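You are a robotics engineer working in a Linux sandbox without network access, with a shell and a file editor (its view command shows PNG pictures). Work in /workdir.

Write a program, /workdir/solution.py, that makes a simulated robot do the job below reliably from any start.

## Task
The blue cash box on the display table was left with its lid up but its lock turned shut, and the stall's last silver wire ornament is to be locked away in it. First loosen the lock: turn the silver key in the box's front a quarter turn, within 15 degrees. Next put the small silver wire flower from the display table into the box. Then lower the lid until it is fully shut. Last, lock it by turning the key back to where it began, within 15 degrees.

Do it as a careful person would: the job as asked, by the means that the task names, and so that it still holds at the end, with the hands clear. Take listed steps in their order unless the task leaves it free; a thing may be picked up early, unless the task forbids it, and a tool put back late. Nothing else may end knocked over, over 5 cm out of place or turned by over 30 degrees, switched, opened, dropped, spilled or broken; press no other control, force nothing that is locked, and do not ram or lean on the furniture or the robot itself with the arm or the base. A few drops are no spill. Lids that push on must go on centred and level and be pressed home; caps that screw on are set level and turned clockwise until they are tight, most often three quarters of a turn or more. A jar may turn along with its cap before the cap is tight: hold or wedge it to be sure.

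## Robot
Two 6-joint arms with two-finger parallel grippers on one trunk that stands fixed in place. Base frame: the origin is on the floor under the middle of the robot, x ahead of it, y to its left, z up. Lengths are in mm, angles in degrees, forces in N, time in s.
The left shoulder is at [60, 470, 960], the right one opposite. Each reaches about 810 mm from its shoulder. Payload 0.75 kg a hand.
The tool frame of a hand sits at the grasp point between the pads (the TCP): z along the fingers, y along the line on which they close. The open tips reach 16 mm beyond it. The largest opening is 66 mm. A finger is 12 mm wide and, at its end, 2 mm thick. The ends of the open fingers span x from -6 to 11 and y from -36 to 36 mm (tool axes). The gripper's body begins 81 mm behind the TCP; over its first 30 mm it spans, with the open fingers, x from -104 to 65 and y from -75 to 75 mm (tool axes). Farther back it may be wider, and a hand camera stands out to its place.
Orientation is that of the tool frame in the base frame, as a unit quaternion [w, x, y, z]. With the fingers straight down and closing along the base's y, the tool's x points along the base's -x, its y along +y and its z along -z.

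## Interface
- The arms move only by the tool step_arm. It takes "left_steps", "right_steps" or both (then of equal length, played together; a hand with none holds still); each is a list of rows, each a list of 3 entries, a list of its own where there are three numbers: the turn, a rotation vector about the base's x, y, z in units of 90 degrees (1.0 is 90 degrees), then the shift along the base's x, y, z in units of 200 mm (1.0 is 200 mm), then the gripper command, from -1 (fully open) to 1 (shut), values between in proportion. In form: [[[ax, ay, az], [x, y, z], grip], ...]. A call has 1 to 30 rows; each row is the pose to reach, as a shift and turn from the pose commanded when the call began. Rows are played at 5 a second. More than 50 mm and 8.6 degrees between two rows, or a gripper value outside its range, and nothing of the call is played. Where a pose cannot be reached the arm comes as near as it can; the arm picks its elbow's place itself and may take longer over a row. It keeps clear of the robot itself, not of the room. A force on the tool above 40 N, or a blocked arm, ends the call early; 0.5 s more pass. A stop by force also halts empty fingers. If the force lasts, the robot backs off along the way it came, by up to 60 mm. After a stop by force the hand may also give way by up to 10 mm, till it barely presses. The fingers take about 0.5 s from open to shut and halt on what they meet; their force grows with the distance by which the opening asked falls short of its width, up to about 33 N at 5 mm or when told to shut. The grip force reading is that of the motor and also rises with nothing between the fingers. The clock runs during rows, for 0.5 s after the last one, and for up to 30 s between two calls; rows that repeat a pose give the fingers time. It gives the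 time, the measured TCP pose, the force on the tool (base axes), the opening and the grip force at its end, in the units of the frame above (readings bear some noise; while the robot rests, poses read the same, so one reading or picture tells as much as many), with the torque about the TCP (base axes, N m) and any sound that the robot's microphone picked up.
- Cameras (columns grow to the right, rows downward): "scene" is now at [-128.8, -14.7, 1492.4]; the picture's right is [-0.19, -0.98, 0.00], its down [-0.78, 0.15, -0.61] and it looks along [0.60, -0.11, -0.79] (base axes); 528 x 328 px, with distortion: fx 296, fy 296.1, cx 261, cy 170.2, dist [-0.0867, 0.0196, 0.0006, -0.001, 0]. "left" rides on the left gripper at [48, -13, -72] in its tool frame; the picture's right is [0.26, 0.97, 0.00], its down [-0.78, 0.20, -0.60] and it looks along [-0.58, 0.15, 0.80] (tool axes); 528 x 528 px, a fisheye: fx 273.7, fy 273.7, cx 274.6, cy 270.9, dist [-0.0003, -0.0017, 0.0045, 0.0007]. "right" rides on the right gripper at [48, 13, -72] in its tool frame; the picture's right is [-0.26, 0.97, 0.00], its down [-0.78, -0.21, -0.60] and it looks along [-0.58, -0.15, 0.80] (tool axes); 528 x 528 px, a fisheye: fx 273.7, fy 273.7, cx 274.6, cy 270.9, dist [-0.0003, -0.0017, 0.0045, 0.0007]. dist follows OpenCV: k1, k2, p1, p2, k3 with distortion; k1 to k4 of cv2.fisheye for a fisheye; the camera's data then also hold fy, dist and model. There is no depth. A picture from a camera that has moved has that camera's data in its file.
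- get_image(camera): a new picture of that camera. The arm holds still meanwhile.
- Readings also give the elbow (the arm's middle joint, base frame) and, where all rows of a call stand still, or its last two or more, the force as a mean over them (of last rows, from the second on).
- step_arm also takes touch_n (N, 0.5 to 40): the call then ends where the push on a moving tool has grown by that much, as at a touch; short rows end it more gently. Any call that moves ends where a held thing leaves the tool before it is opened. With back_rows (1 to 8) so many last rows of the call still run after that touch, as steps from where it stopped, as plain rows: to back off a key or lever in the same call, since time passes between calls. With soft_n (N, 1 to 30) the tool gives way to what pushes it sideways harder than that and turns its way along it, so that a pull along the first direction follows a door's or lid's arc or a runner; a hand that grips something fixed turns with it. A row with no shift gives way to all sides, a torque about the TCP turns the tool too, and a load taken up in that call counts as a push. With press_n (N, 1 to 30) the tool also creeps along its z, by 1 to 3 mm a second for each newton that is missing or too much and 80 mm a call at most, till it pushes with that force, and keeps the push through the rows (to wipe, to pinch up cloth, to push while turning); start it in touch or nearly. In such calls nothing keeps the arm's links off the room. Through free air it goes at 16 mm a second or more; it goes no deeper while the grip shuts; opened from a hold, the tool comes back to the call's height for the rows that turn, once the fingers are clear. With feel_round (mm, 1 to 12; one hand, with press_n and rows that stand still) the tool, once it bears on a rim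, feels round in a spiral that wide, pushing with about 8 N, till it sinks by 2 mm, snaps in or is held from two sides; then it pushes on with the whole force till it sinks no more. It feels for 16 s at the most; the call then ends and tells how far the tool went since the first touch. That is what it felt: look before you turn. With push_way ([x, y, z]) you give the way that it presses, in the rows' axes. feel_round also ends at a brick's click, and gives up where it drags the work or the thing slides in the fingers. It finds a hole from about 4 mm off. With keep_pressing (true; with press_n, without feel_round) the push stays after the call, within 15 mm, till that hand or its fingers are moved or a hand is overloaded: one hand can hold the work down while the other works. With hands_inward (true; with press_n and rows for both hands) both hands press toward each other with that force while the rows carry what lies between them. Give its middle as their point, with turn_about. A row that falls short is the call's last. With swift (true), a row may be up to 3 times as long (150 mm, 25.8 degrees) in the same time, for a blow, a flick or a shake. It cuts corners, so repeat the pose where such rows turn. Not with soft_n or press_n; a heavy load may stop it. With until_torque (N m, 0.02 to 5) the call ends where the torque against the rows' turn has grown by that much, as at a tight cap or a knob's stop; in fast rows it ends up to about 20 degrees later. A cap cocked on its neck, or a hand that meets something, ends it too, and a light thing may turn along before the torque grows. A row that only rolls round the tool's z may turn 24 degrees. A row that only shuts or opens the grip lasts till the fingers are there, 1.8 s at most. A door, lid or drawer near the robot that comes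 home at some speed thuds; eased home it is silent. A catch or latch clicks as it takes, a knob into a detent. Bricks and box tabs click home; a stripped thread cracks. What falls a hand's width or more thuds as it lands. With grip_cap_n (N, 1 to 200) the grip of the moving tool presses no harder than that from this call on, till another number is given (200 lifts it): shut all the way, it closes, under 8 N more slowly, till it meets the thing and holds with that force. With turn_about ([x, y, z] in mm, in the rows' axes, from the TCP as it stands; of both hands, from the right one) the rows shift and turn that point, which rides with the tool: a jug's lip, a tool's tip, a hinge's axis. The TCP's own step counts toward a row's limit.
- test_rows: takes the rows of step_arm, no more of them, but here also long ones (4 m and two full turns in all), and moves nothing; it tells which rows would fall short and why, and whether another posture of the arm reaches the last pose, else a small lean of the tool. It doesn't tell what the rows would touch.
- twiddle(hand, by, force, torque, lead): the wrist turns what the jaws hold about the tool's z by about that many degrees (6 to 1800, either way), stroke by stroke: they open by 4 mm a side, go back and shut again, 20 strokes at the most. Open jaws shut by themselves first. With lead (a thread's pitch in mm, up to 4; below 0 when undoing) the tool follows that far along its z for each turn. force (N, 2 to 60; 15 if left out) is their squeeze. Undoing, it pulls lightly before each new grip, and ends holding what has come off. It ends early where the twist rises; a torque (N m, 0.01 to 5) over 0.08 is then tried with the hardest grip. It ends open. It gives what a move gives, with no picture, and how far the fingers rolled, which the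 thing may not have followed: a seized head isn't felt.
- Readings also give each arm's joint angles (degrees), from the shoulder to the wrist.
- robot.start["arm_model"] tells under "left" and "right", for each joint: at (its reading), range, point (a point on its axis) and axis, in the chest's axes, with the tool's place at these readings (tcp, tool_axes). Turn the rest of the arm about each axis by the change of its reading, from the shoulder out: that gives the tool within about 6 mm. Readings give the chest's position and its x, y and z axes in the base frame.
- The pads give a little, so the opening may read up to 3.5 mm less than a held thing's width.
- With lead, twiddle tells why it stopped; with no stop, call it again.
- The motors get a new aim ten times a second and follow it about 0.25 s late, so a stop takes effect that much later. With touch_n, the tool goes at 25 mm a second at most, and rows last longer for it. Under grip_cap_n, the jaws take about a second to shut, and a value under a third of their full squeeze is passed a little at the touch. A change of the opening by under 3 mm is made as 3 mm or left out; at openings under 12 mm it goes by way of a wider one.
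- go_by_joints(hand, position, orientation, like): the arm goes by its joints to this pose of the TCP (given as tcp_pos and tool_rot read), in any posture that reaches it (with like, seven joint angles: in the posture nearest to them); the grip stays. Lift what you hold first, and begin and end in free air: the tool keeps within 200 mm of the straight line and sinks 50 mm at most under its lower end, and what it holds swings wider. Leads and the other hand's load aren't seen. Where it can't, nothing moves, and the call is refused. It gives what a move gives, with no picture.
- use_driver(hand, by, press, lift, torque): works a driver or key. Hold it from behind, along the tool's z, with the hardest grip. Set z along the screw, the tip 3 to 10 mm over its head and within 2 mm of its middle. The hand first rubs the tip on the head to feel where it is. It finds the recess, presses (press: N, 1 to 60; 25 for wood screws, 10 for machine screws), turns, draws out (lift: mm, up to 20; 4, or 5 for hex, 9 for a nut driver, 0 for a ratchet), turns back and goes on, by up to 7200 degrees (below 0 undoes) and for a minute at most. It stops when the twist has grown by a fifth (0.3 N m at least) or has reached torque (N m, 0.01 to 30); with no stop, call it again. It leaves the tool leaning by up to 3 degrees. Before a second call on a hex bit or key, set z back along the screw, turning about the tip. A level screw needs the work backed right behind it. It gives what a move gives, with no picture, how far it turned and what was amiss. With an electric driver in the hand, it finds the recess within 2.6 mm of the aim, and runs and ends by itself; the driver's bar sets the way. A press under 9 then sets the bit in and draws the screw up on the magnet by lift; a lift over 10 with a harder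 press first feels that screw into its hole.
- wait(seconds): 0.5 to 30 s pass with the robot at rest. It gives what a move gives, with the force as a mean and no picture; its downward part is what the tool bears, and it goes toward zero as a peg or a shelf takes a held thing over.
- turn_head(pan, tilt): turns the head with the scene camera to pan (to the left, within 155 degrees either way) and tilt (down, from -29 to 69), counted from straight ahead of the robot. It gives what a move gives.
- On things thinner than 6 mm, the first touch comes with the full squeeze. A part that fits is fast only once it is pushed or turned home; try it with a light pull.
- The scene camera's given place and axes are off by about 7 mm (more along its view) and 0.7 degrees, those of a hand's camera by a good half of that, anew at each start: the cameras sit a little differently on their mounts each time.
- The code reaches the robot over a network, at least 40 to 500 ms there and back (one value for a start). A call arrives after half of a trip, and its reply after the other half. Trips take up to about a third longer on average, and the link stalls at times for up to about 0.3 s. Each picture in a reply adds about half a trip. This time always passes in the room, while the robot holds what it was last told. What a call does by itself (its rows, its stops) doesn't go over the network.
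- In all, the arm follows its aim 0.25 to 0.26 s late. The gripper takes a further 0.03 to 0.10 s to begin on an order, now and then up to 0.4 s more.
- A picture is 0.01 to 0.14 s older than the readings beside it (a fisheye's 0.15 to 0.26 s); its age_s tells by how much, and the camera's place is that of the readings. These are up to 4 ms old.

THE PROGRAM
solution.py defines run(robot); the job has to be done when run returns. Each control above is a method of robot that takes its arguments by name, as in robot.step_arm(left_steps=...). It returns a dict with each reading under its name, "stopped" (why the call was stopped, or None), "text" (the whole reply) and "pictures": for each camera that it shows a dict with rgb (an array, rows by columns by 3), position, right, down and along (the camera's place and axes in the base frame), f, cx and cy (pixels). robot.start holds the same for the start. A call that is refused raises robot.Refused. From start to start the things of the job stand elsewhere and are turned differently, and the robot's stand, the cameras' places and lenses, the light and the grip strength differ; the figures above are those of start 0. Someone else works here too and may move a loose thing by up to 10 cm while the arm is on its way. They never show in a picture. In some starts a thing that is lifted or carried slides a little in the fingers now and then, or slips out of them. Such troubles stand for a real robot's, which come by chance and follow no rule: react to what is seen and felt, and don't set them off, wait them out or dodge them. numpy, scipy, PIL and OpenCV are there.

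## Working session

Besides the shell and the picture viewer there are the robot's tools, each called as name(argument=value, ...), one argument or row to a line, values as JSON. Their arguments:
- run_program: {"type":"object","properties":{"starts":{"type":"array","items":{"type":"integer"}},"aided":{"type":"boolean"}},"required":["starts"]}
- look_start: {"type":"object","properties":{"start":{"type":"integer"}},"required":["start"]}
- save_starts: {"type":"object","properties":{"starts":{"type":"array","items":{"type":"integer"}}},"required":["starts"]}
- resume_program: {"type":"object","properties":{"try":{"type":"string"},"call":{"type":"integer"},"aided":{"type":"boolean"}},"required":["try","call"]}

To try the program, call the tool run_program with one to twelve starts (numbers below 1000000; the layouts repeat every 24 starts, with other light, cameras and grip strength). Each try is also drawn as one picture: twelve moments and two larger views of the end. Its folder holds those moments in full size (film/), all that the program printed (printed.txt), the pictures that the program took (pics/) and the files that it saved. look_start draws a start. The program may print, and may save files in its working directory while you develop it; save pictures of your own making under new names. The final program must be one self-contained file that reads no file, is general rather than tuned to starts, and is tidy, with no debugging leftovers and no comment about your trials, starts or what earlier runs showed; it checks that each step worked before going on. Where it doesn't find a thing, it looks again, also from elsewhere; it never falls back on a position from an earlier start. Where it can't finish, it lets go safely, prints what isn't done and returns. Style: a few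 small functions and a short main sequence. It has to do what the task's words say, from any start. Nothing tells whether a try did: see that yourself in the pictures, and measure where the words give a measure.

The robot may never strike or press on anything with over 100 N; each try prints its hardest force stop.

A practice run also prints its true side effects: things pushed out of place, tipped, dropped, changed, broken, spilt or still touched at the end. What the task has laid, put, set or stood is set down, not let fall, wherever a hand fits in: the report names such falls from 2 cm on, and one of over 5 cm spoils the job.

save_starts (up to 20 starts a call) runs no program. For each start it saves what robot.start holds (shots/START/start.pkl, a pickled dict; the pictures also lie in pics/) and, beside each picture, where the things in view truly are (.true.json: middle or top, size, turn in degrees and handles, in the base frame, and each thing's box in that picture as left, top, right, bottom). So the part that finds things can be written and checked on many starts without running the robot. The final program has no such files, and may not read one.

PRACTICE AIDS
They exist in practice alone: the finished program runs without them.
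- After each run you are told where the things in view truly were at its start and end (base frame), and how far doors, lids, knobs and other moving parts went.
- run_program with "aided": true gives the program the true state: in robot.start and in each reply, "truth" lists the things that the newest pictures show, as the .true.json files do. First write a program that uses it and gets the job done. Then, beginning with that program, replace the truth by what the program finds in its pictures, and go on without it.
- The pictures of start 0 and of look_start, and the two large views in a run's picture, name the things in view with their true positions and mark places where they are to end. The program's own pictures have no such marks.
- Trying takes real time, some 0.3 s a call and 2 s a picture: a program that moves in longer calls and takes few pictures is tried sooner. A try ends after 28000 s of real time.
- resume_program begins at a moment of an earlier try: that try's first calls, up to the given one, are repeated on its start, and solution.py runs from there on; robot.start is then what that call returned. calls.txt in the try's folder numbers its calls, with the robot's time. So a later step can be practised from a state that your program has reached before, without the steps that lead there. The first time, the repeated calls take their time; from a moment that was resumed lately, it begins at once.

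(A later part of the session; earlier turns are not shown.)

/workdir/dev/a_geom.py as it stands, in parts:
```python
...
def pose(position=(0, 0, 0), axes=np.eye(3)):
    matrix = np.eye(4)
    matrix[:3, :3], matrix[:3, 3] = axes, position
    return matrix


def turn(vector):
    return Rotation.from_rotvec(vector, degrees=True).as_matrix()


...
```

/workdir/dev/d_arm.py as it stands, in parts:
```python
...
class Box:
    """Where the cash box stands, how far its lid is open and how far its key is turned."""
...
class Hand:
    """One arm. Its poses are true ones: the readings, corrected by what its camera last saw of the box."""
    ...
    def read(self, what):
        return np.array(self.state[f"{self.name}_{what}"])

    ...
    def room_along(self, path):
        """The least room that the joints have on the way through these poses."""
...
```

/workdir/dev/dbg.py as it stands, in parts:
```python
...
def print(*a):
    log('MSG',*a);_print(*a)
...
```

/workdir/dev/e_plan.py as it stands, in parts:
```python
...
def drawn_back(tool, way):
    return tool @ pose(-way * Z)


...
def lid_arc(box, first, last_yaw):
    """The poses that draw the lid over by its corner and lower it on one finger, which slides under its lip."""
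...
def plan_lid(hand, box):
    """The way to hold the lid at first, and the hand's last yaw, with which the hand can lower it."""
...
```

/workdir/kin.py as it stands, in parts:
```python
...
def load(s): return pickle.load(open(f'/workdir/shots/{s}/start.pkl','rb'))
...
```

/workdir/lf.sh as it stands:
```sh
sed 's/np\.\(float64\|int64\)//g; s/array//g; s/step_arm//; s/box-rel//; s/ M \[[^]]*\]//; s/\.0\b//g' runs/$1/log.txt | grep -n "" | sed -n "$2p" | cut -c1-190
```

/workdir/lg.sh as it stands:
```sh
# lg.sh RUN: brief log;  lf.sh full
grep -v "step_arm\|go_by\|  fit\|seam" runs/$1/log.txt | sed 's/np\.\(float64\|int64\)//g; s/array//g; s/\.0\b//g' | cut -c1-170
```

```bash
cd /workdir && cat dev/e_plan.py dev/f_main.py
```

```text
# ---------------------------------------------------------------- choosing how to reach

def gripper_blocks(opening):
    """The low and the high corners of blocks that enclose the gripper, in the tool frame."""
    blocks = list(GRIPPER_BLOCKS)
    cuts = [16.5, 11, 5, -1, -7, -13, -20, -28, -37, -46, -70]
    for front, back in zip(cuts, cuts[1:]):
        low, high, thickness = (np.interp(back, FINGER_SECTIONS[:, 0], size) for size in FINGER_SECTIONS.T[1:])
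        for y in (opening / 2, -opening / 2 - thickness):
            blocks.append([[low, y, back], [high, y + thickness, front]])
    return np.array(blocks, float).transpose(1, 0, 2)


def gaps(tool, blocks, points):
    """How far each of the points is from the gripper at this pose, up to the margin."""
    local, found = apply(inverse(tool), points), np.full(len(points), MARGIN)
    near = ((local > blocks[0].min(axis=0) - MARGIN) & (local < blocks[1].max(axis=0) + MARGIN)).all(axis=1)
    outside = np.maximum(np.maximum(blocks[0] - local[near, None], local[near, None] - blocks[1]), 0)
    found[near] = np.linalg.norm(outside, axis=2).min(axis=1, initial=MARGIN)
    return found


def clearance(tool, blocks, points):
    """How far the gripper is from the nearest of the points, or from the table."""
    bottom = tool[2, 3] + (blocks * tool[2, :3]).min(axis=0).sum(axis=1).min()
    return min(gaps(tool, blocks, points).min(), bottom - TABLE_Z)


def crowding(path, blocks, points):
    """A measure of how many of the points come how near to the gripper on its path."""
    nearest = np.min([gaps(step, blocks, points) for step in path], axis=0)
    return np.log1p(((1 - nearest / MARGIN) ** 2).sum())


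def raised(tool, height):
    return pose(height * Z) @ tool


def drawn_back(tool, way):
    return tool @ pose(-way * Z)


def camera_up(tip, bearing, pitch):
    """The tool's pose with the fingertips at this point, closing level, and its camera on top."""
    return pose(tip, tool_axes(heading(bearing, pitch), Z)) @ pose(-TIP)


def ease(hand, path, enough):
    """A merit for the room that the joints have on the path; it falls steeply where they have none."""
    room = max(hand.room_along(path), -20)
    return min(room, enough) + 20 * min(room - 1, 0)


def best_of(ways, merit, trouble):
    merits = [merit(*way) for way in ways]
    if max(merits) == -np.inf:
        raise Failure(trouble)
    return ways[int(np.argmax(merits))]


def cheapest(cost, bounds, guess):
    low, high = np.transpose(bounds)
    return differential_evolution(lambda way: cost(*way), bounds, x0=np.clip(guess, low + 0.1, high - 0.1),
                                  popsize=8, maxiter=24, seed=0, polish=False).x


def key_grip(box, angle, yaw, pitch):
    """The pose that pinches the key's bow when it is turned by this angle."""
    along, face = heading(yaw, pitch), turn(-X * angle) @ Y
    return box.pose @ pose(KEY - 29 * X, tool_axes(along, np.cross(along, face))) @ pose(-11 * Z)


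def plan_key(hands, box, goal):
    """The hand, and its pose at the key, with which it has the most room to turn the key to the goal."""
    def merit(hand, flip, yaw, pitch):
        grip = key_grip(box, box.key + flip, yaw, pitch)
        rolls = box.key - np.linspace(90 - goal, goal + (22 if goal else -22), 3)
        room = hand.room_along([drawn_back(grip, 80)] + [grip @ pose(axes=turn(Z * roll)) for roll in rolls])
        awkward = np.interp(yaw, [-48, -32, 0, 8], [24, 6.5, 0, 4]) + 0.3 * (pitch - 39) + flip / 60
        over_the_table = max(abs(bearing_of(grip[:3, 2])) - 30, 0)
        return min(room, 9) - awkward - 0.5 * over_the_table if room > 1 else -np.inf

    ways = list(product(hands, (0, 180), range(-48, 9, 8), (39, 45)))  # from farther right, the key would jam
    hand, flip, yaw, pitch = best_of(ways, merit, "the key is out of reach")
    return hand, key_grip(box, box.key + flip, yaw, pitch)


def view_of(hand, spot):
    """A pose from which the hand's camera looks down on this spot of the table, or None."""
    for bearing in -hand.side * np.array([10, 25, 40, -10, -25]):
        view = pose(spot - 110 * heading(bearing) + 200 * Z, tool_axes(heading(bearing, 55), Z))
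        if hand.room_along([view]) > 2:
            return view
    return None


def hold_point(rest):
    """Where the flower is pinched: by its head where it stands, by the top of its foot where it lies."""
    return max(apply(rest, [[0, 0, 27], [0, 13, 0], [0, -13, 0]]), key=lambda point: point[2])


def across(rest, bearing):
    """By how much the flower's flat lies across the fingers."""
    return abs((bearing_of(rest[:3, 0]) - bearing + 90) % 180 - 90)


def flower_grip(rest, bearing, pitch):
    """The pose that takes the flower: high up where it swings flat between the fingers, else at its widest."""
    ahead, up = (6, 0) if across(rest, bearing) < 55 else (10, -6)
    return camera_up(hold_point(rest) + ahead * heading(bearing) + up * Z, bearing, pitch)


def flower_approach(grip):
    return [raised(drawn_back(grip, 90), 90), drawn_back(grip, 90), drawn_back(grip, 45), grip]


def awkwardness(rest, bearing):
    return np.interp(across(rest, bearing), [25, 45, 60], [0, 1.5, 6])


def hold_merit(hand, rest, obstacles, bearing, pitch, opening):
    grip = flower_grip(rest, bearing, pitch)
    path = flower_approach(grip) + [raised(grip, 35), raised(grip, 70)]
    awkward = awkwardness(rest, bearing) + 0.1 * abs(pitch - 52) + 0.02 * (OPENING - opening)
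    return ease(hand, path, 4) - 3 * crowding(path, gripper_blocks(opening), obstacles) - awkward


def plan_pick(hand, rest, obstacles):
    """The bearing, pitch and opening with which the hand can take the flower and keep clear of all else, or None."""
    ways = [(bearing, pitch, opening) for bearing in hand.side * np.arange(-40, 57, 6) for pitch in (42, 48, 56, 65)
            if hand.room_along(flower_approach(flower_grip(rest, bearing, pitch))) > 0.5
            for opening in {OPENING, min(OPENING, 38 + 0.6 * across(rest, bearing))}]
    return max(ways, key=lambda way: hold_merit(hand, rest, obstacles, *way), default=None)


def plan_release(hand, box, grip, rest):
    """The pose that lets go of the flower as near to the box's floor as the hand can get, and how far above it."""
    blocks, rim = gripper_blocks(hand.opening + LET_GO), apply(box.pose, block_edges(box_blocks(None))[0])
    foot = np.append(hold_point(rest)[:2], spot_under(rest)[2])
    held_pitch, held_foot = np.degrees(np.arcsin(-grip[2, 2])), apply(inverse(grip), foot) * [1, 0, 1]

    def lowest(x, y, bearing, tilt):
        axes, sine = tool_axes(heading(hand.side * bearing, held_pitch - tilt), Z), np.sin(np.radians(tilt))
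        spot = apply(box.pose, [x, hand.side * y, FLOOR + FOOT_RADIUS * abs(sine)])
        tool, gap = pose(spot + FLOWER_MIDDLE[2] * sine * heading(hand.side * bearing) - axes @ held_foot, axes), 1.0
        for step in (24, 12, 6, 3, 1.5):
            gap += step * (clearance(raised(tool, gap + step - 1.5), blocks, rim) < 1)
        return raised(tool, gap), gap

    def cost(x, y, bearing, tilt):
        tool, gap = lowest(x, y, bearing, tilt)
        to_wall = min(x - BOX_LOW[0], BOX_HIGH[1] - y, 42)
        return gap + 0.3 * abs(tilt) - 0.3 * to_wall - 1.5 * ease(hand, [tool, raised(tool, 65 - gap)], 7)

    bounds = [(-56, 0), (58, 96), (-42, 25), (-14, min(22, held_pitch - 30))]
    tool, gap = lowest(*cheapest(cost, bounds, [-55, 95, -30, held_pitch - 42]))
    return tool, gap if hand.room_along([tool, raised(tool, 65 - gap)]) > 0 else np.inf


def plan_aside(hand, taker, box, grip, rest, obstacles):
    """The move of the held flower over the table after which the taker can get a good hold of it, or None."""
    start, options = spot_under(rest), []
    nearest = min(box.front, start[0]) - start[0]
    for spot in start + np.mgrid[nearest:nearest + 80:25, -180:181:15, 0:1].reshape(3, -1).T:
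        if box.distance_to(spot) < 45:
            continue
        holds = {bearing: hold_merit(taker, flower_at_rest(spot, bearing, 0), obstacles, bearing, 48, 56)
                 for bearing in taker.side * np.arange(-40, 41, 8)}
        for twist in range(-64, 65, 8):
            move = pose(spot, turn(Z * twist)) @ pose(-start)
            merit = max(hold - awkwardness(move @ rest, bearing) for bearing, hold in holds.items())
            options.append((merit - 0.005 * distance(grip, move @ grip), move))
    blocks = np.concatenate([gripper_blocks(hand.opening + LET_GO), np.array(FLOWER_BLOCK)[:, None]], axis=1)
    bearable = crowding([raised(grip, 10)], blocks, obstacles) + 1
    for merit, move in sorted(options, key=lambda option: -option[0]):
        path = [raised(step, 10) for step in in_steps([grip, move @ grip], 25)]
        if merit > -2 and hand.room_along(path) > 1 and crowding(path, blocks, obstacles) < bearable:
            return move
    return None


def lid_grip(box, angle, inset, y, yaw, pitch):
    """The pose with the lid between the open fingers, by inset within its free edge."""
    lid, along = lid_pose(angle), heading(yaw, pitch)
    edge = apply(lid, [LID_LOW[0] + inset, y, LID_HIGH[2] / 2])
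    return box.pose @ pose(edge, tool_axes(along, np.cross(lid[:3, 2], along))) @ pose([0, -2, 14])


def lid_arc(box, first, last_yaw):
    """The poses that draw the lid over by its corner and lower it on one finger, which slides under its lip."""
    inset, y, yaw, pitch = first
    knots = np.array([[15, 0, LIP_HOLD, last_yaw, 30], [45, 0, LIP_HOLD, min(last_yaw, -15), 42],
                      [80, 7, y - 5, 0.8 * yaw, max(pitch, 45)], [LID_OPEN, inset, y, yaw, pitch]])
    return [lid_grip(box, angle, *(np.interp(angle, knots[:, 0], column) for column in knots.T[1:]))
            for angle in np.linspace(box.lid, 15, 13)]


def plan_lid(hand, box):
    """The way to hold the lid at first, and the hand's last yaw, with which the hand can lower it."""
    def merit(first, last_yaw):
        arc = lid_arc(box, first, last_yaw)
        room = hand.room_along([drawn_back(arc[0], 100)] + arc)
        return min(room, 7) + 0.12 * (first[2] + last_yaw) if room > -4 else -np.inf

    firsts = [(13, 95, -20, 55), (13, 102, -30, 48), (14, 108, -40, 40), (16, 110, -50, 32), (20, 112, -45, 25),
              (20, 112, -60, 25), (24, 114, -55, 10), (20, 116, -70, 15)]
    return best_of([(first, yaw) for first in firsts for yaw in (-5, -18, -28, -36)], merit, "the lid is out of reach")


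# ---------------------------------------------------------------- the steps

def park(hand):
    """Takes the hand up and back to where it is out of the scene camera's view."""
    rest = pose([280, 300 * hand.side, 1050], tool_axes(-Z, -X))
    if hand.tool[0, 3] > 400:
        up = raised(hand.tool, np.clip(950 - hand.tool[2, 3], 0, 80))
        with suppress(Failure):
            hand.move(pose(-20 * X) @ up, pose([400 - up[0, 3], 0, 30]) @ up, stride=40)
    hand.shift, hand.lean = np.zeros(3), np.eye(3)
    if distance(hand.tool, rest) > 60:
        hand.travel(rest)
    hand.set_grip(OPENING)


def approach(hand, target, distances):
    """Nears a pose at the box along the fingers, looking at each of these distances."""
    for way in distances:
        hand.move(drawn_back(target, way), stride=15 + way / 4)
        hand.look()
        hand.settle(drawn_back(target, way), within=2 + way / 15)


def roll_to_click(hand, start, goal):
    """Rolls the key to near its goal, and on in small steps till the lock clicks; tells whether it did."""
    step = 8 if goal else -8
    hand.try_move(hand.tool @ pose(axes=turn(Z * (start - goal + 3 * step))), until_torque=0.4)
    hand.clicked = False
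    for _ in range(6):
        if not hand.clicked:
            hand.try_move(hand.tool @ pose(axes=turn(-Z * step)), until_torque=0.4)
    return hand.clicked


def turn_key(hands, box, goal):
    hand, grip = plan_key(hands, box, goal)
    hand.travel(raised(drawn_back(grip, 110), 40))
    hand.look()
    hand.set_grip(30)
    try:
        approach(hand, grip, (70, 30, 0))
        hand.set_grip(0, force=15)
        clicked = 1 < hand.opening < 16 and roll_to_click(hand, box.key, goal)
    finally:
        hand.set_grip(30)
        hand.try_move(drawn_back(hand.tool, 40), stride=15)
    seen = key_angle(hand.look(insist=False), hand.to_camera() @ box.pose)
    box.key = goal if abs(seen - goal) < (30 if clicked else 8) else seen
    if box.key != goal:
        raise Failure("the key has not turned all the way")


def survey(box, flower):
    """Looks for the flower round the box; gives the hand that saw it and its view, or None if it lies in the box."""
    last_seen = [] if flower.pose is None else [spot_under(flower.pose)[:2]]
    for hand in flower.hands:
        around = [[box.front + ahead, box.pose[1, 3] + hand.side * aside]
                  for ahead, aside in ((30, 225), (-20, 50), (30, 370), (90, 260))]
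        for spot in (np.append(place, TABLE_Z) for place in last_seen + around):
            if view_of(hand, spot) is None:
                continue
            hand.travel(view_of(hand, spot))
            view = hand.look(insist=False), hand.to_camera()
            if flower.carried and wire_inside(*view, box.pose) > 100:
                return None
            rest = find_flower(*view, spot, 120, 0.55)
            if rest is not None:
                flower.pose = rest
                return hand, view
        park(hand)
    raise Failure("the flower is nowhere to be seen")


def find_obstacles(hand, box, spot, views):
    """Points on the box and on what else stands round the spot, which the hand also looks at from right above."""
    above = view_of(hand, spot * [0, 1, 1] + [min(spot[0] + 110, 690), 65 * hand.side, 0])
    if above is not None:
        hand.travel(above)
        views = views + [(hand.photograph(), hand.to_camera())]
    return np.vstack([find_clutter(views, spot, box), box.edges()])


def pick_flower(hand, flower, bearing, pitch, opening):
    """Nears the flower, looking at it anew on the way, and pinches it."""
    hand.move(flower_approach(flower_grip(flower.pose, bearing, pitch))[0])
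    for way in (90, 45, 0):
        hand.move(drawn_back(flower_grip(flower.pose, bearing, pitch), way), stride=15 + way / 4)
        spot = spot_under(flower.pose)
        rest = find_flower(hand.photograph(), hand.to_camera(), spot, 0, 0.45, range(-12, 13, 3))
        if rest is None or np.linalg.norm(spot_under(rest) - spot) > 15 + way / 4:
            raise Failure("the flower is not where it was")
        flower.pose = rest
        hand.set_grip(opening if way < 90 else OPENING)
        hand.settle(drawn_back(flower_grip(rest, bearing, pitch), way), within=2 + way / 15)
    hand.set_grip(0, force=12)
    if hand.opening < 1:
        raise Failure("the fingers have missed the flower")
    flat = bearing + (90 if hand.opening > 20 else 0)
    flower.pose = turn_about(hold_point(rest), Z * (flat - bearing_of(rest[:3, 0]))) @ rest


def set_inside(hand, release, gap):
    """Carries the flower over the box's rim and down to its floor; takes it back if that cannot be done."""
    grip = hand.tool
    try:
        hand.move(raised(grip, 72), stride=15)
        approach(hand, raised(release, 65 - gap), (30, 0))
    except Failure:
        if hand.holding:
            hand.move(raised(grip, 80), raised(grip, 2), stride=15)
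        raise
    hand.follow([release], stride=12)


def carry_flower(hand, other, box, flower, obstacles):
    """Takes the held flower into the box, or else along the table to where a hand can get a better hold of it."""
    grip = hand.tool
    release, gap = plan_release(hand, box, grip, flower.pose)
    takers = [other] * (not flower.handed_over) + [hand] * (hand.opening > 20) if gap > 12 else []
    for taker in takers:
        move = plan_aside(hand, taker, box, grip, flower.pose, obstacles)
        if move is not None:
            hand.move(raised(grip, 10), raised(move @ grip, 10), move @ grip, stride=15)
            flower.pose = move @ flower.pose
            if taker is other:
                flower.hands, flower.handed_over = [other, hand], True
            return
    if gap > 42:
        raise Failure("the inside of the box is out of reach")
    flower.carried = True
    set_inside(hand, release, gap)


def stow_flower(box, flower):
    scene = box.photograph()
    seen = survey(box, flower)
    if seen is None:
        return
    hand, view = seen
    other = next(other for other in flower.hands if other is not hand)
    obstacles = find_obstacles(hand, box, spot_under(flower.pose), [view, (scene, inverse(scene.place))])
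    way = plan_pick(hand, flower.pose, obstacles)
    if way is None:
        flower.hands = [other, hand]
        raise Failure(f"the flower is out of the {hand.name} hand's reach")
    try:
        pick_flower(hand, flower, *way)
        carry_flower(hand, other, box, flower, obstacles)
    finally:
        hand.set_grip(min(OPENING, hand.opening + LET_GO))
        hand.try_move(raised(hand.tool, 45), raised(drawn_back(hand.tool, 50), 65), stride=18)
    hand.set_grip(OPENING)
    if not flower.carried or wire_inside(hand.look(insist=False), hand.to_camera(), box.pose) < 100:
        raise Failure("the flower is not in the box yet")


def slip_out(hand, box, axes):
    """Lowers the finger that bears the lid's lip past the box's rim, a little farther out where it lands on it."""
    for x in (-93, -99, -105):
        above, below = (pose(apply(box.pose, [x, LIP_HOLD, z]), axes) @ pose(Y * OPENING / 2 - TIP) for z in (66, 47))
        hand.follow([above, below], stride=3)
        lag = (hand.tool - below)[2, 3]
        if lag < 7:
            return
        hand.move(raised(hand.tool, lag + 3), stride=5)


def lower_lid(hand, box, arc):
    """Draws the lid over and lowers it on one finger. The lid will block the view, so the hand looks beforehand."""
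    hand.look()
    correction = hand.shift, hand.lean
    hand.move(raised(hand.tool, 60))
    hand.travel(drawn_back(arc[0], 110))
    approach(hand, arc[0], (100, 50))
    box.possible_lids = [0, 80, 92, LID_OPEN]
    try:
        hand.follow(arc[:1], stride=7)
        hand.follow(arc[1:6], stride=15)
        hand.shift, hand.lean = correction
        hand.follow(arc[6:], stride=12)
        slip_out(hand, box, arc[-1][:3, :3])
        box.lid = 0
    finally:
        hand.try_move(drawn_back(hand.tool, 35), stride=8)
    hand.move(drawn_back(hand.tool, 45))


def shut_lid(hand, box):
    arc = lid_arc(box, *plan_lid(hand, box))
    hand.travel(raised(arc[-1], 50))
    hand.move(drawn_back(arc[-1], 55))
    if box.lid:
        lower_lid(hand, box, arc)
    if lid_seam(hand.look(), hand.to_camera() @ box.pose, 2)[3].mean() < 0.6:
        raise Failure("the lid is not shut")
    box.possible_lids = [0]


def attempt(name, step, hands, box):
    """Tries a step, each time from rest and after a new look at the box; tells whether it worked."""
    for _ in range(8):
        try:
            for hand in hands:
                park(hand)
            box.search()
            step()
            return True
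        except Failure as trouble:
            print(f"{name}: {trouble}")
    return False


def run(robot):
    box = Box(robot)
    hands = left, right = Hand(robot, "left", box), Hand(robot, "right", box)
    flower = Flower([right, left])
    for hand in hands:
        hand.calibrate(robot.start["pictures"][hand.name])
    steps = [("Unlocking the box", lambda: turn_key(hands, box, 90)),
             ("Putting the flower in", lambda: stow_flower(box, flower)),
             ("Shutting the lid", lambda: shut_lid(left, box)),
             ("Locking the box", lambda: turn_key(hands, box, 0))]
    while steps and attempt(*steps[0], hands, box):
        steps.pop(0)
    for hand in hands:
        with suppress(Failure):
            park(hand)
    for name, _ in steps:
        print("Not done:", name)
```

```bash
cd /workdir && cat dev/b_pic.py dev/c_find.py; cat t65.py; cat dev/dbg.py; cat kin.py | head -60
```

```text
# ---------------------------------------------------------------- pictures

class Picture:
    """A picture with its camera's lens; points and rays are in the camera's frame."""

    def __init__(self, data):
        self.rgb = data["rgb"].astype(np.float32)
        self.fisheye = data["model"] == "fisheye"
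        self.focal, self.centre = np.array([data["f"], data["fy"]]), np.array([data["cx"], data["cy"]])
        self.dist = np.asarray(data["dist"], float)
        axes = Rotation.from_matrix(np.column_stack([data["right"], data["down"], data["along"]]))
        self.place = pose(data["position"], axes.as_matrix())
        self.smooth = cv2.GaussianBlur(self.rgb, (0, 0), 0.9)
        self.bright, self.sharp = self.smooth.max(axis=2), cv2.GaussianBlur(self.rgb.mean(axis=2), (0, 0), 0.6)
        rows, columns = np.indices(self.bright.shape)
        self.free = np.ones(self.bright.shape, np.uint8)
        if self.fisheye:
            self.free[np.hypot(columns - self.centre[0], rows - self.centre[1]) > 290] = 0
        red, green, blue = np.moveaxis(self.smooth, 2, 0)
        tint = (blue - red) / (blue + red + 12)
        cloth = (np.abs(tint - 0.03) < 0.14) & (self.bright > np.percentile(self.bright, 60))
        self.tint = tint - np.median(tint[cloth])
        self.blue = np.clip((self.tint - 0.13) / 0.06, -1, 1)  # 1 on the box's paint, -1 off it
        self.blue[green > blue] = -1
        hue = np.log(self.smooth + 15)
        hue -= hue.mean(axis=2, keepdims=True)
        self.hue = hue - np.median(hue[cloth], axis=0)
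        self.colour = np.linalg.norm(self.hue, axis=2)  # how unlike the grey cloth

    def project(self, points):
        x, y, z = np.moveaxis(points, -1, 0)
        k = self.dist
        if self.fisheye:
            radius = np.maximum(np.hypot(x, y), 1e-9)
            t = np.arctan2(radius, z)
            scale = t * (1 + np.polyval([k[3], k[2], k[1], k[0], 0], np.minimum(t, 1.5) ** 2)) / radius
            flat = [x * scale, y * scale]
        else:
            x, y = x / z, y / z
            r2 = x * x + y * y
            scale = 1 + np.polyval([k[4], k[1], k[0], 0], r2)
            flat = [x * scale + 2 * k[2] * x * y + k[3] * (r2 + 2 * x * x),
                    y * scale + 2 * k[3] * x * y + k[2] * (r2 + 2 * y * y)]
        return np.stack(flat, axis=-1) * self.focal + self.centre

    def rays(self, pixels):
        flat = ((np.asarray(pixels, float) - self.centre) / self.focal).reshape(-1, 1, 2)
        undistort = cv2.fisheye.undistortPoints if self.fisheye else cv2.undistortPoints
        flat = undistort(flat, np.eye(3), self.dist).reshape(np.shape(pixels))
        return unit(np.concatenate([flat, np.ones(flat.shape[:-1] + (1,))], axis=-1))

    def edge_pixels(self, to_camera, points, directions):
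        """Where points of edges lie in the picture, and the edges' normals there."""
        pixels = self.project(apply(to_camera, points))
        along = unit(self.project(apply(to_camera, points + 0.1 * directions)) - pixels + 1e-12)
        return pixels, np.stack([-along[..., 1], along[..., 0]], axis=-1)

    def is_free(self, pixels):
        return ndimage.map_coordinates(self.free, [pixels[..., 1], pixels[..., 0]], order=0) > 0

    def hide(self, points, margin):
        """Marks the hull of these points as not to be looked at."""
        hull = cv2.convexHull(np.clip(self.project(points), -2000, 2000).astype(np.int32))
        cv2.fillConvexPoly(self.free, hull, 0)
        cv2.polylines(self.free, [hull], True, 0, 2 * margin)


def sample(image, pixels):
    return ndimage.map_coordinates(image, [pixels[..., 1], pixels[..., 0]], order=1, mode="nearest")


def sample_colours(image, pixels):
    return np.stack([sample(image[..., channel], pixels) for channel in range(3)], axis=-1)


def profiles(pixels, normals, offsets):
    return pixels[:, None] + normals[:, None] * offsets[:, None]


def strongest_step(image, pixels, normals, reach, least):
    """Seeks the steepest rise of the image along each normal; gives its pixel and whether there is one."""
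    offsets = np.arange(-reach, reach + 0.1, 0.25)
    rise = (sample(image, profiles(pixels, normals, offsets + 1))
            - sample(image, profiles(pixels, normals, offsets - 1)))
    best = rise.argmax(axis=1)
    found = (rise.max(axis=1) > least) & (best > 0) & (best < len(offsets) - 1)
    return pixels + normals * offsets[best, None], found


def fit_edges(picture, to_camera, six, points, targets, normals, spread, tolerance):
    """The six numbers, held to zero by spread, with which to_camera(six) lays the points on the found edges."""
    def misses(values):
        across = ((picture.project(apply(to_camera(values), points)) - targets) * normals).sum(axis=1)
        return np.concatenate([np.arctan(across / tolerance), 0.5 * values / spread])
    result = least_squares(misses, six, x_scale=spread, max_nfev=12)
    return result.x, np.abs(result.fun[:len(points)]) < np.pi / 4


# ---------------------------------------------------------------- finding the fingers

def finger_points(points, side, opening):
    return (points + Y * opening / 2) * [1, side, 1]


def find_mount(picture, given, opening):
    """The camera's true pose in the tool frame, from the open fingers' outline, and the share of it that fits."""
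    pieces = []
    for side in (-1, 1):
        corners = finger_points(FINGER_OUTLINE, side, opening)
        for first, count in ((0, 12), (2, 6), (3, 24)):
            points, directions = line_samples(corners[first], corners[first + 1], count)
            pieces.append((points, directions * side))
    points, directions = joined(pieces)

    def to_camera(six):
        return inverse(pose(six[:3]) @ given @ pose(axes=turn(six[3:])))

    shifts = np.mgrid[-12:12.1:1.2, -12:12.1:1.2, -12:12.1:1.2].reshape(3, -1).T
    pixels, normals = picture.edge_pixels(inverse(given), points - shifts[:, None], directions)
    light = np.log(picture.bright + 10)
    contrast = np.clip(sample(light, pixels + 3 * normals) - sample(light, pixels - 3 * normals), -0.6, 0.6)
    six = np.concatenate([shifts[contrast.mean(axis=1).argmax()], np.zeros(3)])
    for reach in (6, 4, 2.5):
        pixels, normals = picture.edge_pixels(to_camera(six), points, directions)
        targets, found = strongest_step(picture.bright, pixels, normals, reach, 12)
        six, good = fit_edges(picture, to_camera, six, points[found], targets[found], normals[found],
                              np.repeat([4.0, 0.25], 3), reach / 3)
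    return inverse(to_camera(six)), good.sum() / len(points)


def hide_gripper(picture, mount, opening):
    to_camera = inverse(mount)
    for side in (-1, 1):
        outline, hull = finger_points(FINGER_OUTLINE, side, opening), finger_points(FINGER_HULL, side, opening)
        picture.hide(apply(to_camera, outline), 4)
        picture.hide(apply(to_camera, np.vstack([outline[[0, 4]], hull])), 6)
    picture.free[int(picture.centre[1]) + 165:] = 0


# ---------------------------------------------------------------- finding the box

def lid_pose(angle):
    return pose(HINGE, turn(Y * angle))


def box_blocks(lid):
    """The box as blocks, each a pose in the box's frame and two corners; lid is its angle, or None to leave it out."""
    blocks = [(pose(), BOX_LOW, BOX_HIGH)]
    if lid is not None:
        blocks += [(lid_pose(lid), LID_LOW, LID_HIGH), (lid_pose(lid), LIP_LOW, LIP_HIGH)]
    return blocks


def hit_distance(blocks, origin, rays):
    """How far each ray goes before it meets a block; infinite where it meets none."""
    nearest = np.full(rays.shape[:-1], np.inf)
    for place, low, high in blocks:
        start, way = apply(inverse(place), origin), rays @ place[:3, :3] + 1e-12
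        a, b = (low - start) / way, (high - start) / way
        enter, leave = np.minimum(a, b).max(axis=-1), np.maximum(a, b).min(axis=-1)
        nearest = np.where((enter < leave) & (enter > 0), np.minimum(nearest, enter), nearest)
    return nearest


def block_edges(blocks):
    pieces = []
    for place, low, high in blocks:
        for axis, way in enumerate(np.eye(3)):
            for corner in np.ndindex(2, 2):
                a = np.where(np.insert(corner, axis, 0), high, low)
                length = (high - low)[axis]
                count = max(1, int(length / (3 if length < 100 else 6)))
                pieces.append(line_samples(apply(place, a), apply(place, a + way * length), count))
    return joined(pieces)


def box_outline(picture, to_camera, lid):
    """The points of the box's outline that can be seen, their pixels, and normals that point off the paint."""
    blocks, camera = box_blocks(lid), inverse(to_camera)
    points, directions = block_edges(blocks)
    pixels, normals = picture.edge_pixels(to_camera, points, directions)
    seen = picture.is_free(pixels) & (np.linalg.norm((points - HINGE)[:, ::2], axis=1) > 4)
    points, pixels, normals = points[seen], pixels[seen], normals[seen]
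    if len(points):
        rays = picture.rays(profiles(pixels, normals, np.array([-0.7, 0.7]))) @ camera[:3, :3].T
        before, behind = np.isfinite(hit_distance(blocks, camera[:3, 3], rays)).T
        rim = before != behind
        points, pixels, normals = points[rim], pixels[rim], (normals * np.where(before, 1, -1)[:, None])[rim]
    return points, pixels, normals


def plate_outline(picture, to_camera):
    """The same for the round plate of the lock."""
    angles = np.radians(np.arange(0, 360, 12))
    outward = np.column_stack([0 * angles, np.cos(angles), np.sin(angles)])
    towards_camera = inverse(to_camera)[:3, 3] - KEY
    far_side = outward @ towards_camera < 0
    points = KEY + outward * PLATE_RADIUS - X * PLATE_HEIGHT * far_side[:, None]
    pixels, normals = picture.edge_pixels(to_camera, points, np.cross(X, outward))
    normals *= np.sign(((pixels.mean(axis=0) - pixels) * normals).sum(axis=1))[:, None]
    seen = picture.is_free(pixels) & (-unit(towards_camera)[0] > 0.35)
    return points[seen], pixels[seen], normals[seen]


def paint_border(picture, pixels, normals, reach):
    """Seeks, as far as reach along each normal, where the box's paint ends."""
    depth = int(np.clip(reach / 2, 3, 12))
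    offsets = np.arange(-reach - depth, reach + depth + 1.0)
    line = profiles(pixels, normals, offsets)
    total = np.cumsum(sample(picture.blue, line) * picture.is_free(line), axis=1)
    step = (2 * total[:, depth:-depth] - total[:, :-2 * depth] - total[:, 2 * depth:]) / (2 * depth)
    offsets = offsets[depth:-depth] + 0.5
    best = (step - 0.25 * np.abs(offsets) / reach).argmax(axis=1)
    return pixels + normals * offsets[best, None], step[np.arange(len(best)), best] > 0.6


def colour_border(picture, pixels, normals, reach):
    """The same to a fraction of a pixel, by the steepest change between the colours on either side."""
    offsets = np.arange(-reach - 1, reach + 1.1, 0.25)
    line = profiles(pixels, normals, offsets)
    colours = sample_colours(picture.smooth, line)
    change = ((colours[:, 8:] - colours[:, :-8]) * unit(colours[:, -1:] - colours[:, :1] + 1e-6)).sum(axis=2)
    best = change.argmax(axis=1)
    tints = sample(picture.tint, line[:, [0, -1]])
    found = (tints[:, 0] - tints[:, 1] > 0.07) & (best > 0) & (best < change.shape[1] - 1)
    return pixels + normals * offsets[4 + best, None], found & picture.is_free(line).all(axis=1)


def lid_seam(picture, to_camera, reach):
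    """Points of the dark seam under the shut lid's front, their normals, the darkest pixels and which are clear."""
    points, directions = line_samples(SEAM - 120 * Y, SEAM + 120 * Y, 60)
    pixels, normals = picture.edge_pixels(to_camera, points, directions)
    seen = picture.is_free(pixels) & (np.abs(points[:, 1]) > LIP_HIGH[1] + 10)
    points, pixels, normals = points[seen], pixels[seen], normals[seen]
    offsets = np.arange(-reach, reach + 0.1, 0.25)
    left, middle, right = (sample(picture.bright, profiles(pixels, normals, offsets + way)) for way in (-4, 0, 4))
    darkness = 1 - middle / (np.minimum(left, right) + 1)
    return points, normals, pixels + normals * offsets[darkness.argmax(axis=1), None], darkness.max(axis=1) > 0.12


def box_marks(picture, to_camera, lid, reach):
    """Points on the box, their normals in the picture, the pixels that seem to show them and which were found."""
    points, pixels, normals = box_outline(picture, to_camera, lid)
    close = picture.fisheye and reach <= 18
    if close:  # from near by, the face of the lid that looks up has a grey sheen
        along, _, up = apply(inverse(lid_pose(lid)), points).T
        painted = (up < LID_HIGH[2] - 1) | (lid > 0) & (along > LID_LOW[0] + 1)
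        points, pixels, normals = joined([(points[painted], pixels[painted], normals[painted]),
                                          plate_outline(picture, to_camera)])
    marks = points, normals, *(paint_border if reach > 3 else colour_border)(picture, pixels, normals, reach)
    return joined([marks, lid_seam(picture, to_camera, reach)]) if close and lid == 0 else marks


def fit_box(picture, to_camera, lid, spread, reaches):
    """Fits to_camera(six) to the box; gives six, how many points fit, and their share of those in view."""
    six = np.zeros(6)
    for reach in reaches:
        points, normals, targets, found = box_marks(picture, to_camera(six), lid, reach)
        if len(points) < 12:
            return six, 0, 0.0
        six, good = fit_edges(picture, to_camera, six, points[found], targets[found], normals[found], spread,
                              max(reach / 3, 0.9))
    return six, int(good.sum()), good.sum() / len(points)


def find_box(picture, lid):
    """The box's pose on the table from the scene camera's picture, or None, and how well it fits."""
    _, _, stats, middles = cv2.connectedComponentsWithStats((picture.blue > 0).astype(np.uint8))
    paint = np.array([45.0, 0, 70]) if lid > 45 else np.array([0, 0, 50.0])  # about the middle of what shows
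    best, most = None, 70
    for blob in 1 + np.argsort(-stats[1:, cv2.CC_STAT_AREA])[:3]:
        ray = picture.place[:3, :3] @ picture.rays(middles[blob])
        if ray[2] > -0.2:
            continue
        middle = on_level(picture.place[:3, 3], ray, TABLE_Z + paint[2])
        for bearing in range(-60, 61, 20):
            guess = pose(middle, turn(Z * bearing)) @ pose(-paint)
            six, count, share = fit_box(picture, lambda s: inverse(picture.place) @ guess @ nudge(s), lid,
                                        np.array([60, 60, 10, 0.05, 0.05, 25]), (18, 12, 8, 5, 3, 2))
            if count * share > most and share > 0.55:
                best, most = guess @ nudge(six * [1, 1, 0, 0, 0, 1]), count * share
    return best, most


def key_angle(picture, to_camera):
    """The angle at which the edges of the key's bow fit the picture best."""
    points, directions = joined([line_samples(a + y * Y, b + y * Y, 10) for a, b in zip(BOW, np.roll(BOW, 1, axis=0))
                                 for y in (-BOW_THICKNESS / 2, BOW_THICKNESS / 2)])
    light, shifts = np.log(picture.smooth + 20), np.mgrid[-3:4, -3:4].reshape(2, -1).T

    def fit(angle):
        pixels, normals = picture.edge_pixels(to_camera @ pose(KEY, turn(-X * angle)), points, directions)
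        pixels = pixels + shifts[:, None]
        step = np.linalg.norm(sample_colours(light, pixels + normals) - sample_colours(light, pixels - normals), axis=2)
        return (np.minimum(step, 0.15) * picture.is_free(pixels)).mean(axis=1).max()

    return max(range(-6, 97, 3), key=fit)


# ---------------------------------------------------------------- finding the flower and what stands by it

def flower_wire():
    """Points along the flower's wire, in its own frame."""
    angle, part = np.linspace(0, np.pi, 60)[:, None], np.sqrt(np.linspace(0.01, 1, 150))
    out = np.sin(angle)
    petals = [BEAD + out * (tip + np.sin(2 * angle) * width + (1 - out) * bulge) for tip, width, bulge in PETALS]
    spiral = turn(Z * (777 - 767 * part)[:, None]) @ X * (1.7 + 18.7 * part)[:, None] + Z
    return 0.975 * np.vstack(petals + [spiral])


def flower_at_rest(spot, bearing, tilt):
    """The flower's pose with its middle over this spot of a level surface."""
    axes = turn(Z * bearing) @ turn(X * tilt)
    return pose(spot - axes @ FLOWER_MIDDLE * [1, 1, 0] + FOOT_RADIUS * abs(axes[2, 1]) * Z, axes)


def spot_under(rest):
    return np.append(apply(rest, FLOWER_MIDDLE)[:2], rest[2, 3] - FOOT_RADIUS * abs(rest[2, 1]))


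def level_pixels(picture, to_camera, spot, reach):
    """The pixels of a level millimetre grid round the spot; its columns go along x."""
    return picture.project(apply(to_camera, spot + np.mgrid[-reach:reach + 1, -reach:reach + 1, 0:1].T[0]))


def thin_lines(picture, pixels):
    """How much each pixel of a grid looks like wire, from 0 to 1."""
    light = np.clip(60 * np.log(sample(picture.sharp, pixels) / 8 + 1), 0, 255).astype(np.uint8)
    return np.clip((cv2.absdiff(light, cv2.medianBlur(light, 9)) - 2.0) / 8, 0, 1) * picture.is_free(pixels)


def match_flower(picture, to_camera, spot, reach, bearings, tilts):
    """The likeness, spot, bearing and tilt of the flower that fits the picture best within reach of the spot."""
    half, level, camera, wire = 44, spot + 12 * Z, inverse(to_camera)[:3, 3], flower_wire()
    pixels = level_pixels(picture, to_camera, level, reach + half)
    coloured = (sample(picture.colour, pixels) > 0.3) & picture.is_free(pixels)
    lines = thin_lines(picture, pixels) * ~ndimage.binary_dilation(coloured, iterations=2)
    lines = cv2.GaussianBlur(lines.astype(np.float32), (0, 0), 1.0)
    doubt = ndimage.uniform_filter(coloured.astype(np.float32), 51)[half:-half, half:-half]
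    fits = []
    for tilt in tilts:
        for bearing in bearings:
            shadow = on_level(camera, apply(flower_at_rest(spot, bearing, tilt), wire) - camera, level[2])
            columns, rows = np.clip(np.rint(shadow - level + half).astype(int), 0, 2 * half).T[:2]
            model = np.zeros((2 * half + 1, 2 * half + 1), np.float32)
            model[rows, columns] = 1
            scores = cv2.matchTemplate(lines, cv2.GaussianBlur(model, (0, 0), 1.3), cv2.TM_CCOEFF_NORMED)
            _, likeness, _, place = cv2.minMaxLoc(scores - 0.6 * doubt)
            fits.append((likeness, spot + np.append(np.subtract(place, reach), 0), bearing, tilt))
    return max(fits, key=lambda fit: fit[0])


def find_flower(picture, to_camera, spot, reach, least, rises=(0,)):
    """The flower's pose within about reach of the spot, or None; its size decides between these rises of the table."""
    tiles, eye = np.arange(-(reach // 60), reach // 60 + 1) * 60, inverse(to_camera)[:3, 3] - FLOWER_MIDDLE
    fits = [match_flower(picture, to_camera, spot + [x, y, 0], 30, range(0, 360, 15), FLOWER_TILTS)
            for x in tiles for y in tiles]
    fits = [match_flower(picture, to_camera, on_level(eye, rough - eye, rough[2] + rise), 4,
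                         bearing + np.arange(-12, 13, 4), FLOWER_TILTS)
            for _, rough, bearing, _ in sorted(fits, key=lambda fit: -fit[0])[:3] for rise in rises]
    likeness, *place = max(fits, key=lambda fit: fit[0])
    return flower_at_rest(*place) if likeness > least else None


def wire_inside(picture, to_camera, box_pose):
    """How many square millimetres of wire show through the box's opening, away from its lock and hinge."""
    pixels = level_pixels(picture, to_camera @ box_pose, BOX_HIGH * Z, 117)
    y, x = np.mgrid[-117:118, -117:118]
    inside = (np.abs(x + 3) < 74) & ((x > -60) | (np.abs(y) > 30))
    return (inside & (thin_lines(picture, pixels) > 0.9)).sum()


def find_clutter(views, spot, box):
    """The points of the space round the spot that show the same colour, not the box's, to all who see them."""
    points = np.mgrid[-220:221:7.0, -220:221:7.0, 7:170:7.0].reshape(3, -1).T + spot
    hues, witnesses, filled = np.zeros_like(points), np.zeros(len(points)), np.ones(len(points), bool)
    for picture, to_camera in views:
        pixels = picture.project(apply(to_camera, points))
        seen, camera = picture.is_free(pixels), inverse(to_camera @ box.pose)[:3, 3]
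        filled &= ~seen | (sample(picture.colour, pixels) > 0.25)
        filled &= np.isinf(hit_distance(box_blocks(box.lid), camera, apply(inverse(box.pose), points) - camera))
        hues += unit(sample_colours(picture.hue, pixels) + 1e-9) * seen[:, None]
        witnesses += seen
    return points[filled & (witnesses > 1) & (np.linalg.norm(hues, axis=1) > 0.9 * witnesses)]
for f in ('a_geom','b_pic','c_find','d_arm','e_plan','tl'): exec(open(f'/workdir/dev/{f}.py').read())
from kin import load
class R: pass
r=R();r.start=load(110%24)
box=Box(r);L,Rr=Hand(r,'left',box),Hand(r,'right',box);box.key=0
for b in (15,25,35,45):
    print('bearing',b)
    for x in range(580,721,20):
        s=''
        for y in range(-20,161,30):
            box.pose=pose([x,y,740],turn(Z*b))
            try: h,g=plan_key([L,Rr],box,90);g=inverse(box.pose)@g;s+=f' {h.name[0]}{round(bearing_of(g[:3,2])):4d}/{round(np.degrees(np.arcsin(-g[2,2])))}{"F" if g[2,0]<0 else " "}'
            except Failure: s+='     -    '
        print(x,s)
# ---- debugging hooks (development only)
import pickle,time
np.set_printoptions(precision=1,suppress=True,linewidth=200)
DBG={'n':0}
_print=print
def log(*a):
    with open('log.txt','a') as f: _print(*a,file=f)
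_call=Hand.call
def _dcall(self,control,**a):
    r=_call(self,control,**a)
    o={k:v for k,v in a.items() if 'steps' not in k and k not in('position','orientation','like','hand')}
    extra=[l for l in self.state['text'].split('\n') if not any(l.startswith(p) for p in('time','left_','right_','chest','head','left joints allow','right joints allow','stopped'))]
    log(f"  [{self.state['time']:.1f}] {self.name[0]} {control} {o or ''} box-rel",apply(inverse(pose() if self.box.pose is None else self.box.pose),self.tool[:3,3]),'q',self.joints.round(),'w',self.opening,self.read('grasp_force'),'F',self.read('force').round(),'M',self.read('moment'),r or '',extra or '')
    return r
Hand.call=_dcall
def _snap(self):
    r=self.robot.get_image(camera=self.name);data=r['pictures'][self.name]
    DBG['n']+=1
    pickle.dump(dict(pic=data,cam=self.name,tool=self.tool,reading=self.reading,mount=self.mount,box=self.box.pose,lid=self.box.lid,key=self.box.key,opening=self.opening,truth=r.get('truth'),joints=self.joints,time=self.state['time']),open(f"h{DBG['n']:02d}_{self.name}.pkl",'wb'))
    log('  photo',DBG['n']);_tr(r)
    return data
def _dphoto(self):
    data=_snap(self)
    if self.mount is None:
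        log('MSG no mount');self.calibrate(data)
    picture=Picture(data);hide_gripper(picture,self.mount,self.opening)
    return picture
Hand.photograph=_dphoto
_grip=Hand.set_grip
def _dgrip(self,opening,force=200):
    if self.grip==0 and opening and self.box.key==90 and self.box.lid and force==200 and DBG.get('pinch'): _snap(self)
    DBG['pinch']=force==12
    _grip(self,opening,force)
Hand.set_grip=_dgrip
_follow=Hand.follow
def _dfollow(self,path,stride):
    if len(path)==5: _snap(self)
    _follow(self,path,stride)
    if len(path)==7: _snap(self)
Hand.follow=_dfollow
_fit=fit_box
def fit_box(*a,**k):
    r=_fit(*a,**k)
    if a[0].fisheye: log('    fit',r[0],r[1],round(r[2],2))
    return r
_loc=Box.search
def _dloc(self):
    t=time.process_time();_loc(self);log('  locate',self.pose[:3,3],round(bearing_of(self.pose[:3,0]),1),self.lid,f'({time.process_time()-t:.1f}s)')
Box.search=_dloc
_hm=Box.has_moved
def _dhm(self):
    r=_hm(self);log('  has_moved',r);return r
Box.has_moved=_dhm
def _wrap(name,fmt=lambda r:r):
    f=globals()[name]
    def g(*a,**k):
        t=time.process_time();r=f(*a,**k);log('  >',name,None if r is None else fmt(r),f'({time.process_time()-t:.1f}s)');return r
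    globals()[name]=g
_wrap('plan_key',lambda r:(r[0].name,round(bearing_of(r[1][:3,2])),round(np.degrees(np.arcsin(-r[1][2,2]))),r[1][:3,0]));_wrap('key_angle');_wrap('plan_pick',lambda r:np.array(r));_wrap('plan_lid');_wrap('wire_inside')
_wrap('find_flower',lambda r:(spot_under(r),round(bearing_of(r[:3,0])),round(float(r[2,2]),1),round(DBG['like'],2)))
_wrap('plan_release',lambda r:(r[0][:3,3],round(bearing_of(r[0][:3,2])),round(np.degrees(np.arcsin(-r[0][2,2]))),r[1]))
_wrap('plan_aside',lambda r:round(bearing_of(r[:3,0])))
_mf=match_flower
def match_flower(*a):
    r=_mf(*a)
    if a[3]==30: DBG['like']=0
    else: DBG['like']=max(DBG['like'],r[0]);log('      like',round(r[0],2)) if r[0]<0.57 and DBG['like']<0.57 else 0
    return r
_seam=lid_seam
def lid_seam(*a):
    r=_seam(*a)
    if a[2]==2: log('    seam',len(r[3]),round(r[3].mean(),2) if len(r[3]) else '-')
    return r
_fc=find_clutter
def find_clutter(views,spot,box):
    r=_fc(views,spot,box);pickle.dump((r,spot,box.pose),open(f"clutter{DBG['n']:02d}.pkl",'wb'));log('  clutter',len(r),len(views));return r
def _tr(r):
    T={t['name']:t for t in r.get('truth') or []}
    if T: log('    TRUTH',{k[-6:]:[v[x] for x in('centre','yaw','now','tilt') if x in v][(1 if 'now' in v else 0):] for k,v in T.items() if 'box' in k or 'wire' in k or 'roses' in k})
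def print(*a):
    log('MSG',*a);_print(*a)
_settle=Hand.settle
def _dsettle(self,target,within=2.0):
    _settle(self,target,within)
    if distance(self.tool,target)>within+3: log('    residual',round(distance(self.tool,target)-within,1))
Hand.settle=_dsettle
import numpy as np, pickle, json
from scipy.spatial.transform import Rotation as Rot
from scipy.optimize import least_squares
def load(s): return pickle.load(open(f'/workdir/shots/{s}/start.pkl','rb'))
def truth(s):
    T={}
    for c in ['scene','left','right']:
        for t in json.load(open(f'/workdir/shots/{s}/pics/000_{c}.true.json'))['things']:
            T.setdefault(t['name'],t)
    return T
class Arm:
    def __init__(s,start,hand):
        m=start['arm_model'][hand]
        s.at=np.array(m['at']);s.rng=np.array(m['range']);s.pt=np.array(m['point']);s.ax=np.array(m['axis'])
        s.tcp=np.array(m['tcp']);s.R=np.array(m['tool_axes']).T
        s.c=np.array(start['chest position'])
    def fk(s,q,pts=False):
        R=np.eye(3);t=np.zeros(3);P=[]
        for i in range(7):
            P.append(R@s.pt[i]+t+s.c)
            if i==2: continue
            Ri=Rot.from_rotvec(s.ax[i]/np.linalg.norm(s.ax[i])*np.radians(q[i]-s.at[i])).as_matrix()
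            t=t+R@(s.pt[i]-Ri@s.pt[i]);R=R@Ri
        if pts: return P
        return R@s.tcp+t+s.c,R@s.R
    def ik(s,p,R,q0=None):
        idx=[0,1,3,4,5,6]
        q0=s.at.copy() if q0 is None else np.array(q0,float)
        def f(x):
            q=np.zeros(7);q[idx]=x
            a,B=s.fk(q)
            return np.r_[a-p,200*Rot.from_matrix(B@R.T).as_rotvec()]
        r=least_squares(f,np.clip(q0[idx],s.rng[idx,0]+.1,s.rng[idx,1]-.1),bounds=(s.rng[idx,0],s.rng[idx,1]))
        q=np.zeros(7);q[idx]=r.x
        return q,np.linalg.norm(r.fun)
def frame(z,x):
    z=np.array(z,float);z/=np.linalg.norm(z);x=np.array(x,float);x=x-z*(x@z);x/=np.linalg.norm(x)
    return np.c_[x,np.cross(z,x),z]
```

```bash
cd /workdir && cat > t71.py <<'E'
for f in ('a_geom','b_pic','c_find','d_arm','e_plan'): exec(open(f'/workdir/dev/{f}.py').read())
from kin import load
import sys
class R: pass
r=R();r.start=load(0)
box=Box(r);L,Rr=Hand(r,'left',box),Hand(r,'right',box);box.key=0
for b in (15,25,35,45):
    print('bearing',b)
    for x in range(600,721,30):
        s=''
        for y in range(-20,161,30):
            box.pose=pose([x,y,740],turn(Z*b))
            try:
                f,ly=plan_lid(L,box);arc=lid_arc(box,f,ly)
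                s+=f' {f[2]:4d}/{ly:3d}/{L.room_along([drawn_back(arc[0],100)]+arc):3.0f}'
            except Failure: s+='      -      '
        print(x,s,flush=True)
E
time python t71.py; sh lg.sh runs/023_start240 | tail -30
```

```text
bearing 15
600   -60/-36/  7  -40/ -5/  4  -40/ -5/  8  -40/ -5/  8  -30/ -5/  7  -30/ -5/ 10  -30/ -5/ 10
630   -55/-36/  1  -60/-28/  2  -60/ -5/  6  -50/ -5/  7  -40/ -5/  6  -40/ -5/  8  -40/ -5/  8
660       -        -55/-36/ -3  -55/-28/  4  -55/ -5/  5  -55/ -5/  6  -55/ -5/  7  -45/ -5/  6
690       -            -            -            -        -55/ -5/ -3  -55/ -5/ -0  -45/ -5/  0
720       -            -            -            -            -            -            -      
bearing 25
600   -40/-36/  3  -40/-28/  7  -30/ -5/  6  -30/ -5/ 11  -30/ -5/ 14  -20/ -5/  8  -20/ -5/ 11
630       -        -40/-36/  4  -40/-28/  7  -40/ -5/  7  -30/ -5/  6  -30/ -5/  9  -30/ -5/ 12
660       -            -        -60/-36/  4  -70/-28/  7  -40/ -5/  6  -40/ -5/  8  -40/ -5/  8
690       -            -            -        -60/-36/  3  -60/-28/  5  -50/ -5/  5  -50/ -5/  6
720       -            -            -            -        -55/-36/ -1  -55/-28/  3  -55/-18/  4
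bearing 35
600       -        -30/-36/  4  -30/-28/  7  -20/-18/  6  -20/ -5/  9  -20/ -5/ 13  -20/ -5/ 16
630       -            -        -30/-36/  4  -30/-28/  8  -30/-18/  8  -30/ -5/ 10  -20/ -5/  9
660       -            -            -        -40/-36/  5  -40/-28/  7  -30/-18/  7  -30/ -5/ 10
690       -            -            -            -        -40/-36/  4  -40/-36/  9  -40/-18/  6
720       -            -            -            -            -        -50/-36/  1  -70/-36/  7
bearing 45
600       -            -        -20/-36/  4  -20/-36/ 10  -20/-18/  6  -20/-18/ 12  -20/ -5/ 11
630       -            -            -        -30/-36/  5  -20/-28/  7  -20/-18/  6  -20/-18/ 12
660       -            -            -            -        -30/-36/  5  -30/-28/  6  -20/-18/  6
690       -            -            -            -            -        -30/-36/  4  -30/-36/  8
720       -            -            -            -            -            -        -40/-36/  1
real	0m36.248s
user	0m36.316s
sys	0m0.040s
grep: runs/runs/023_start240/log.txt: No such file or directory
```

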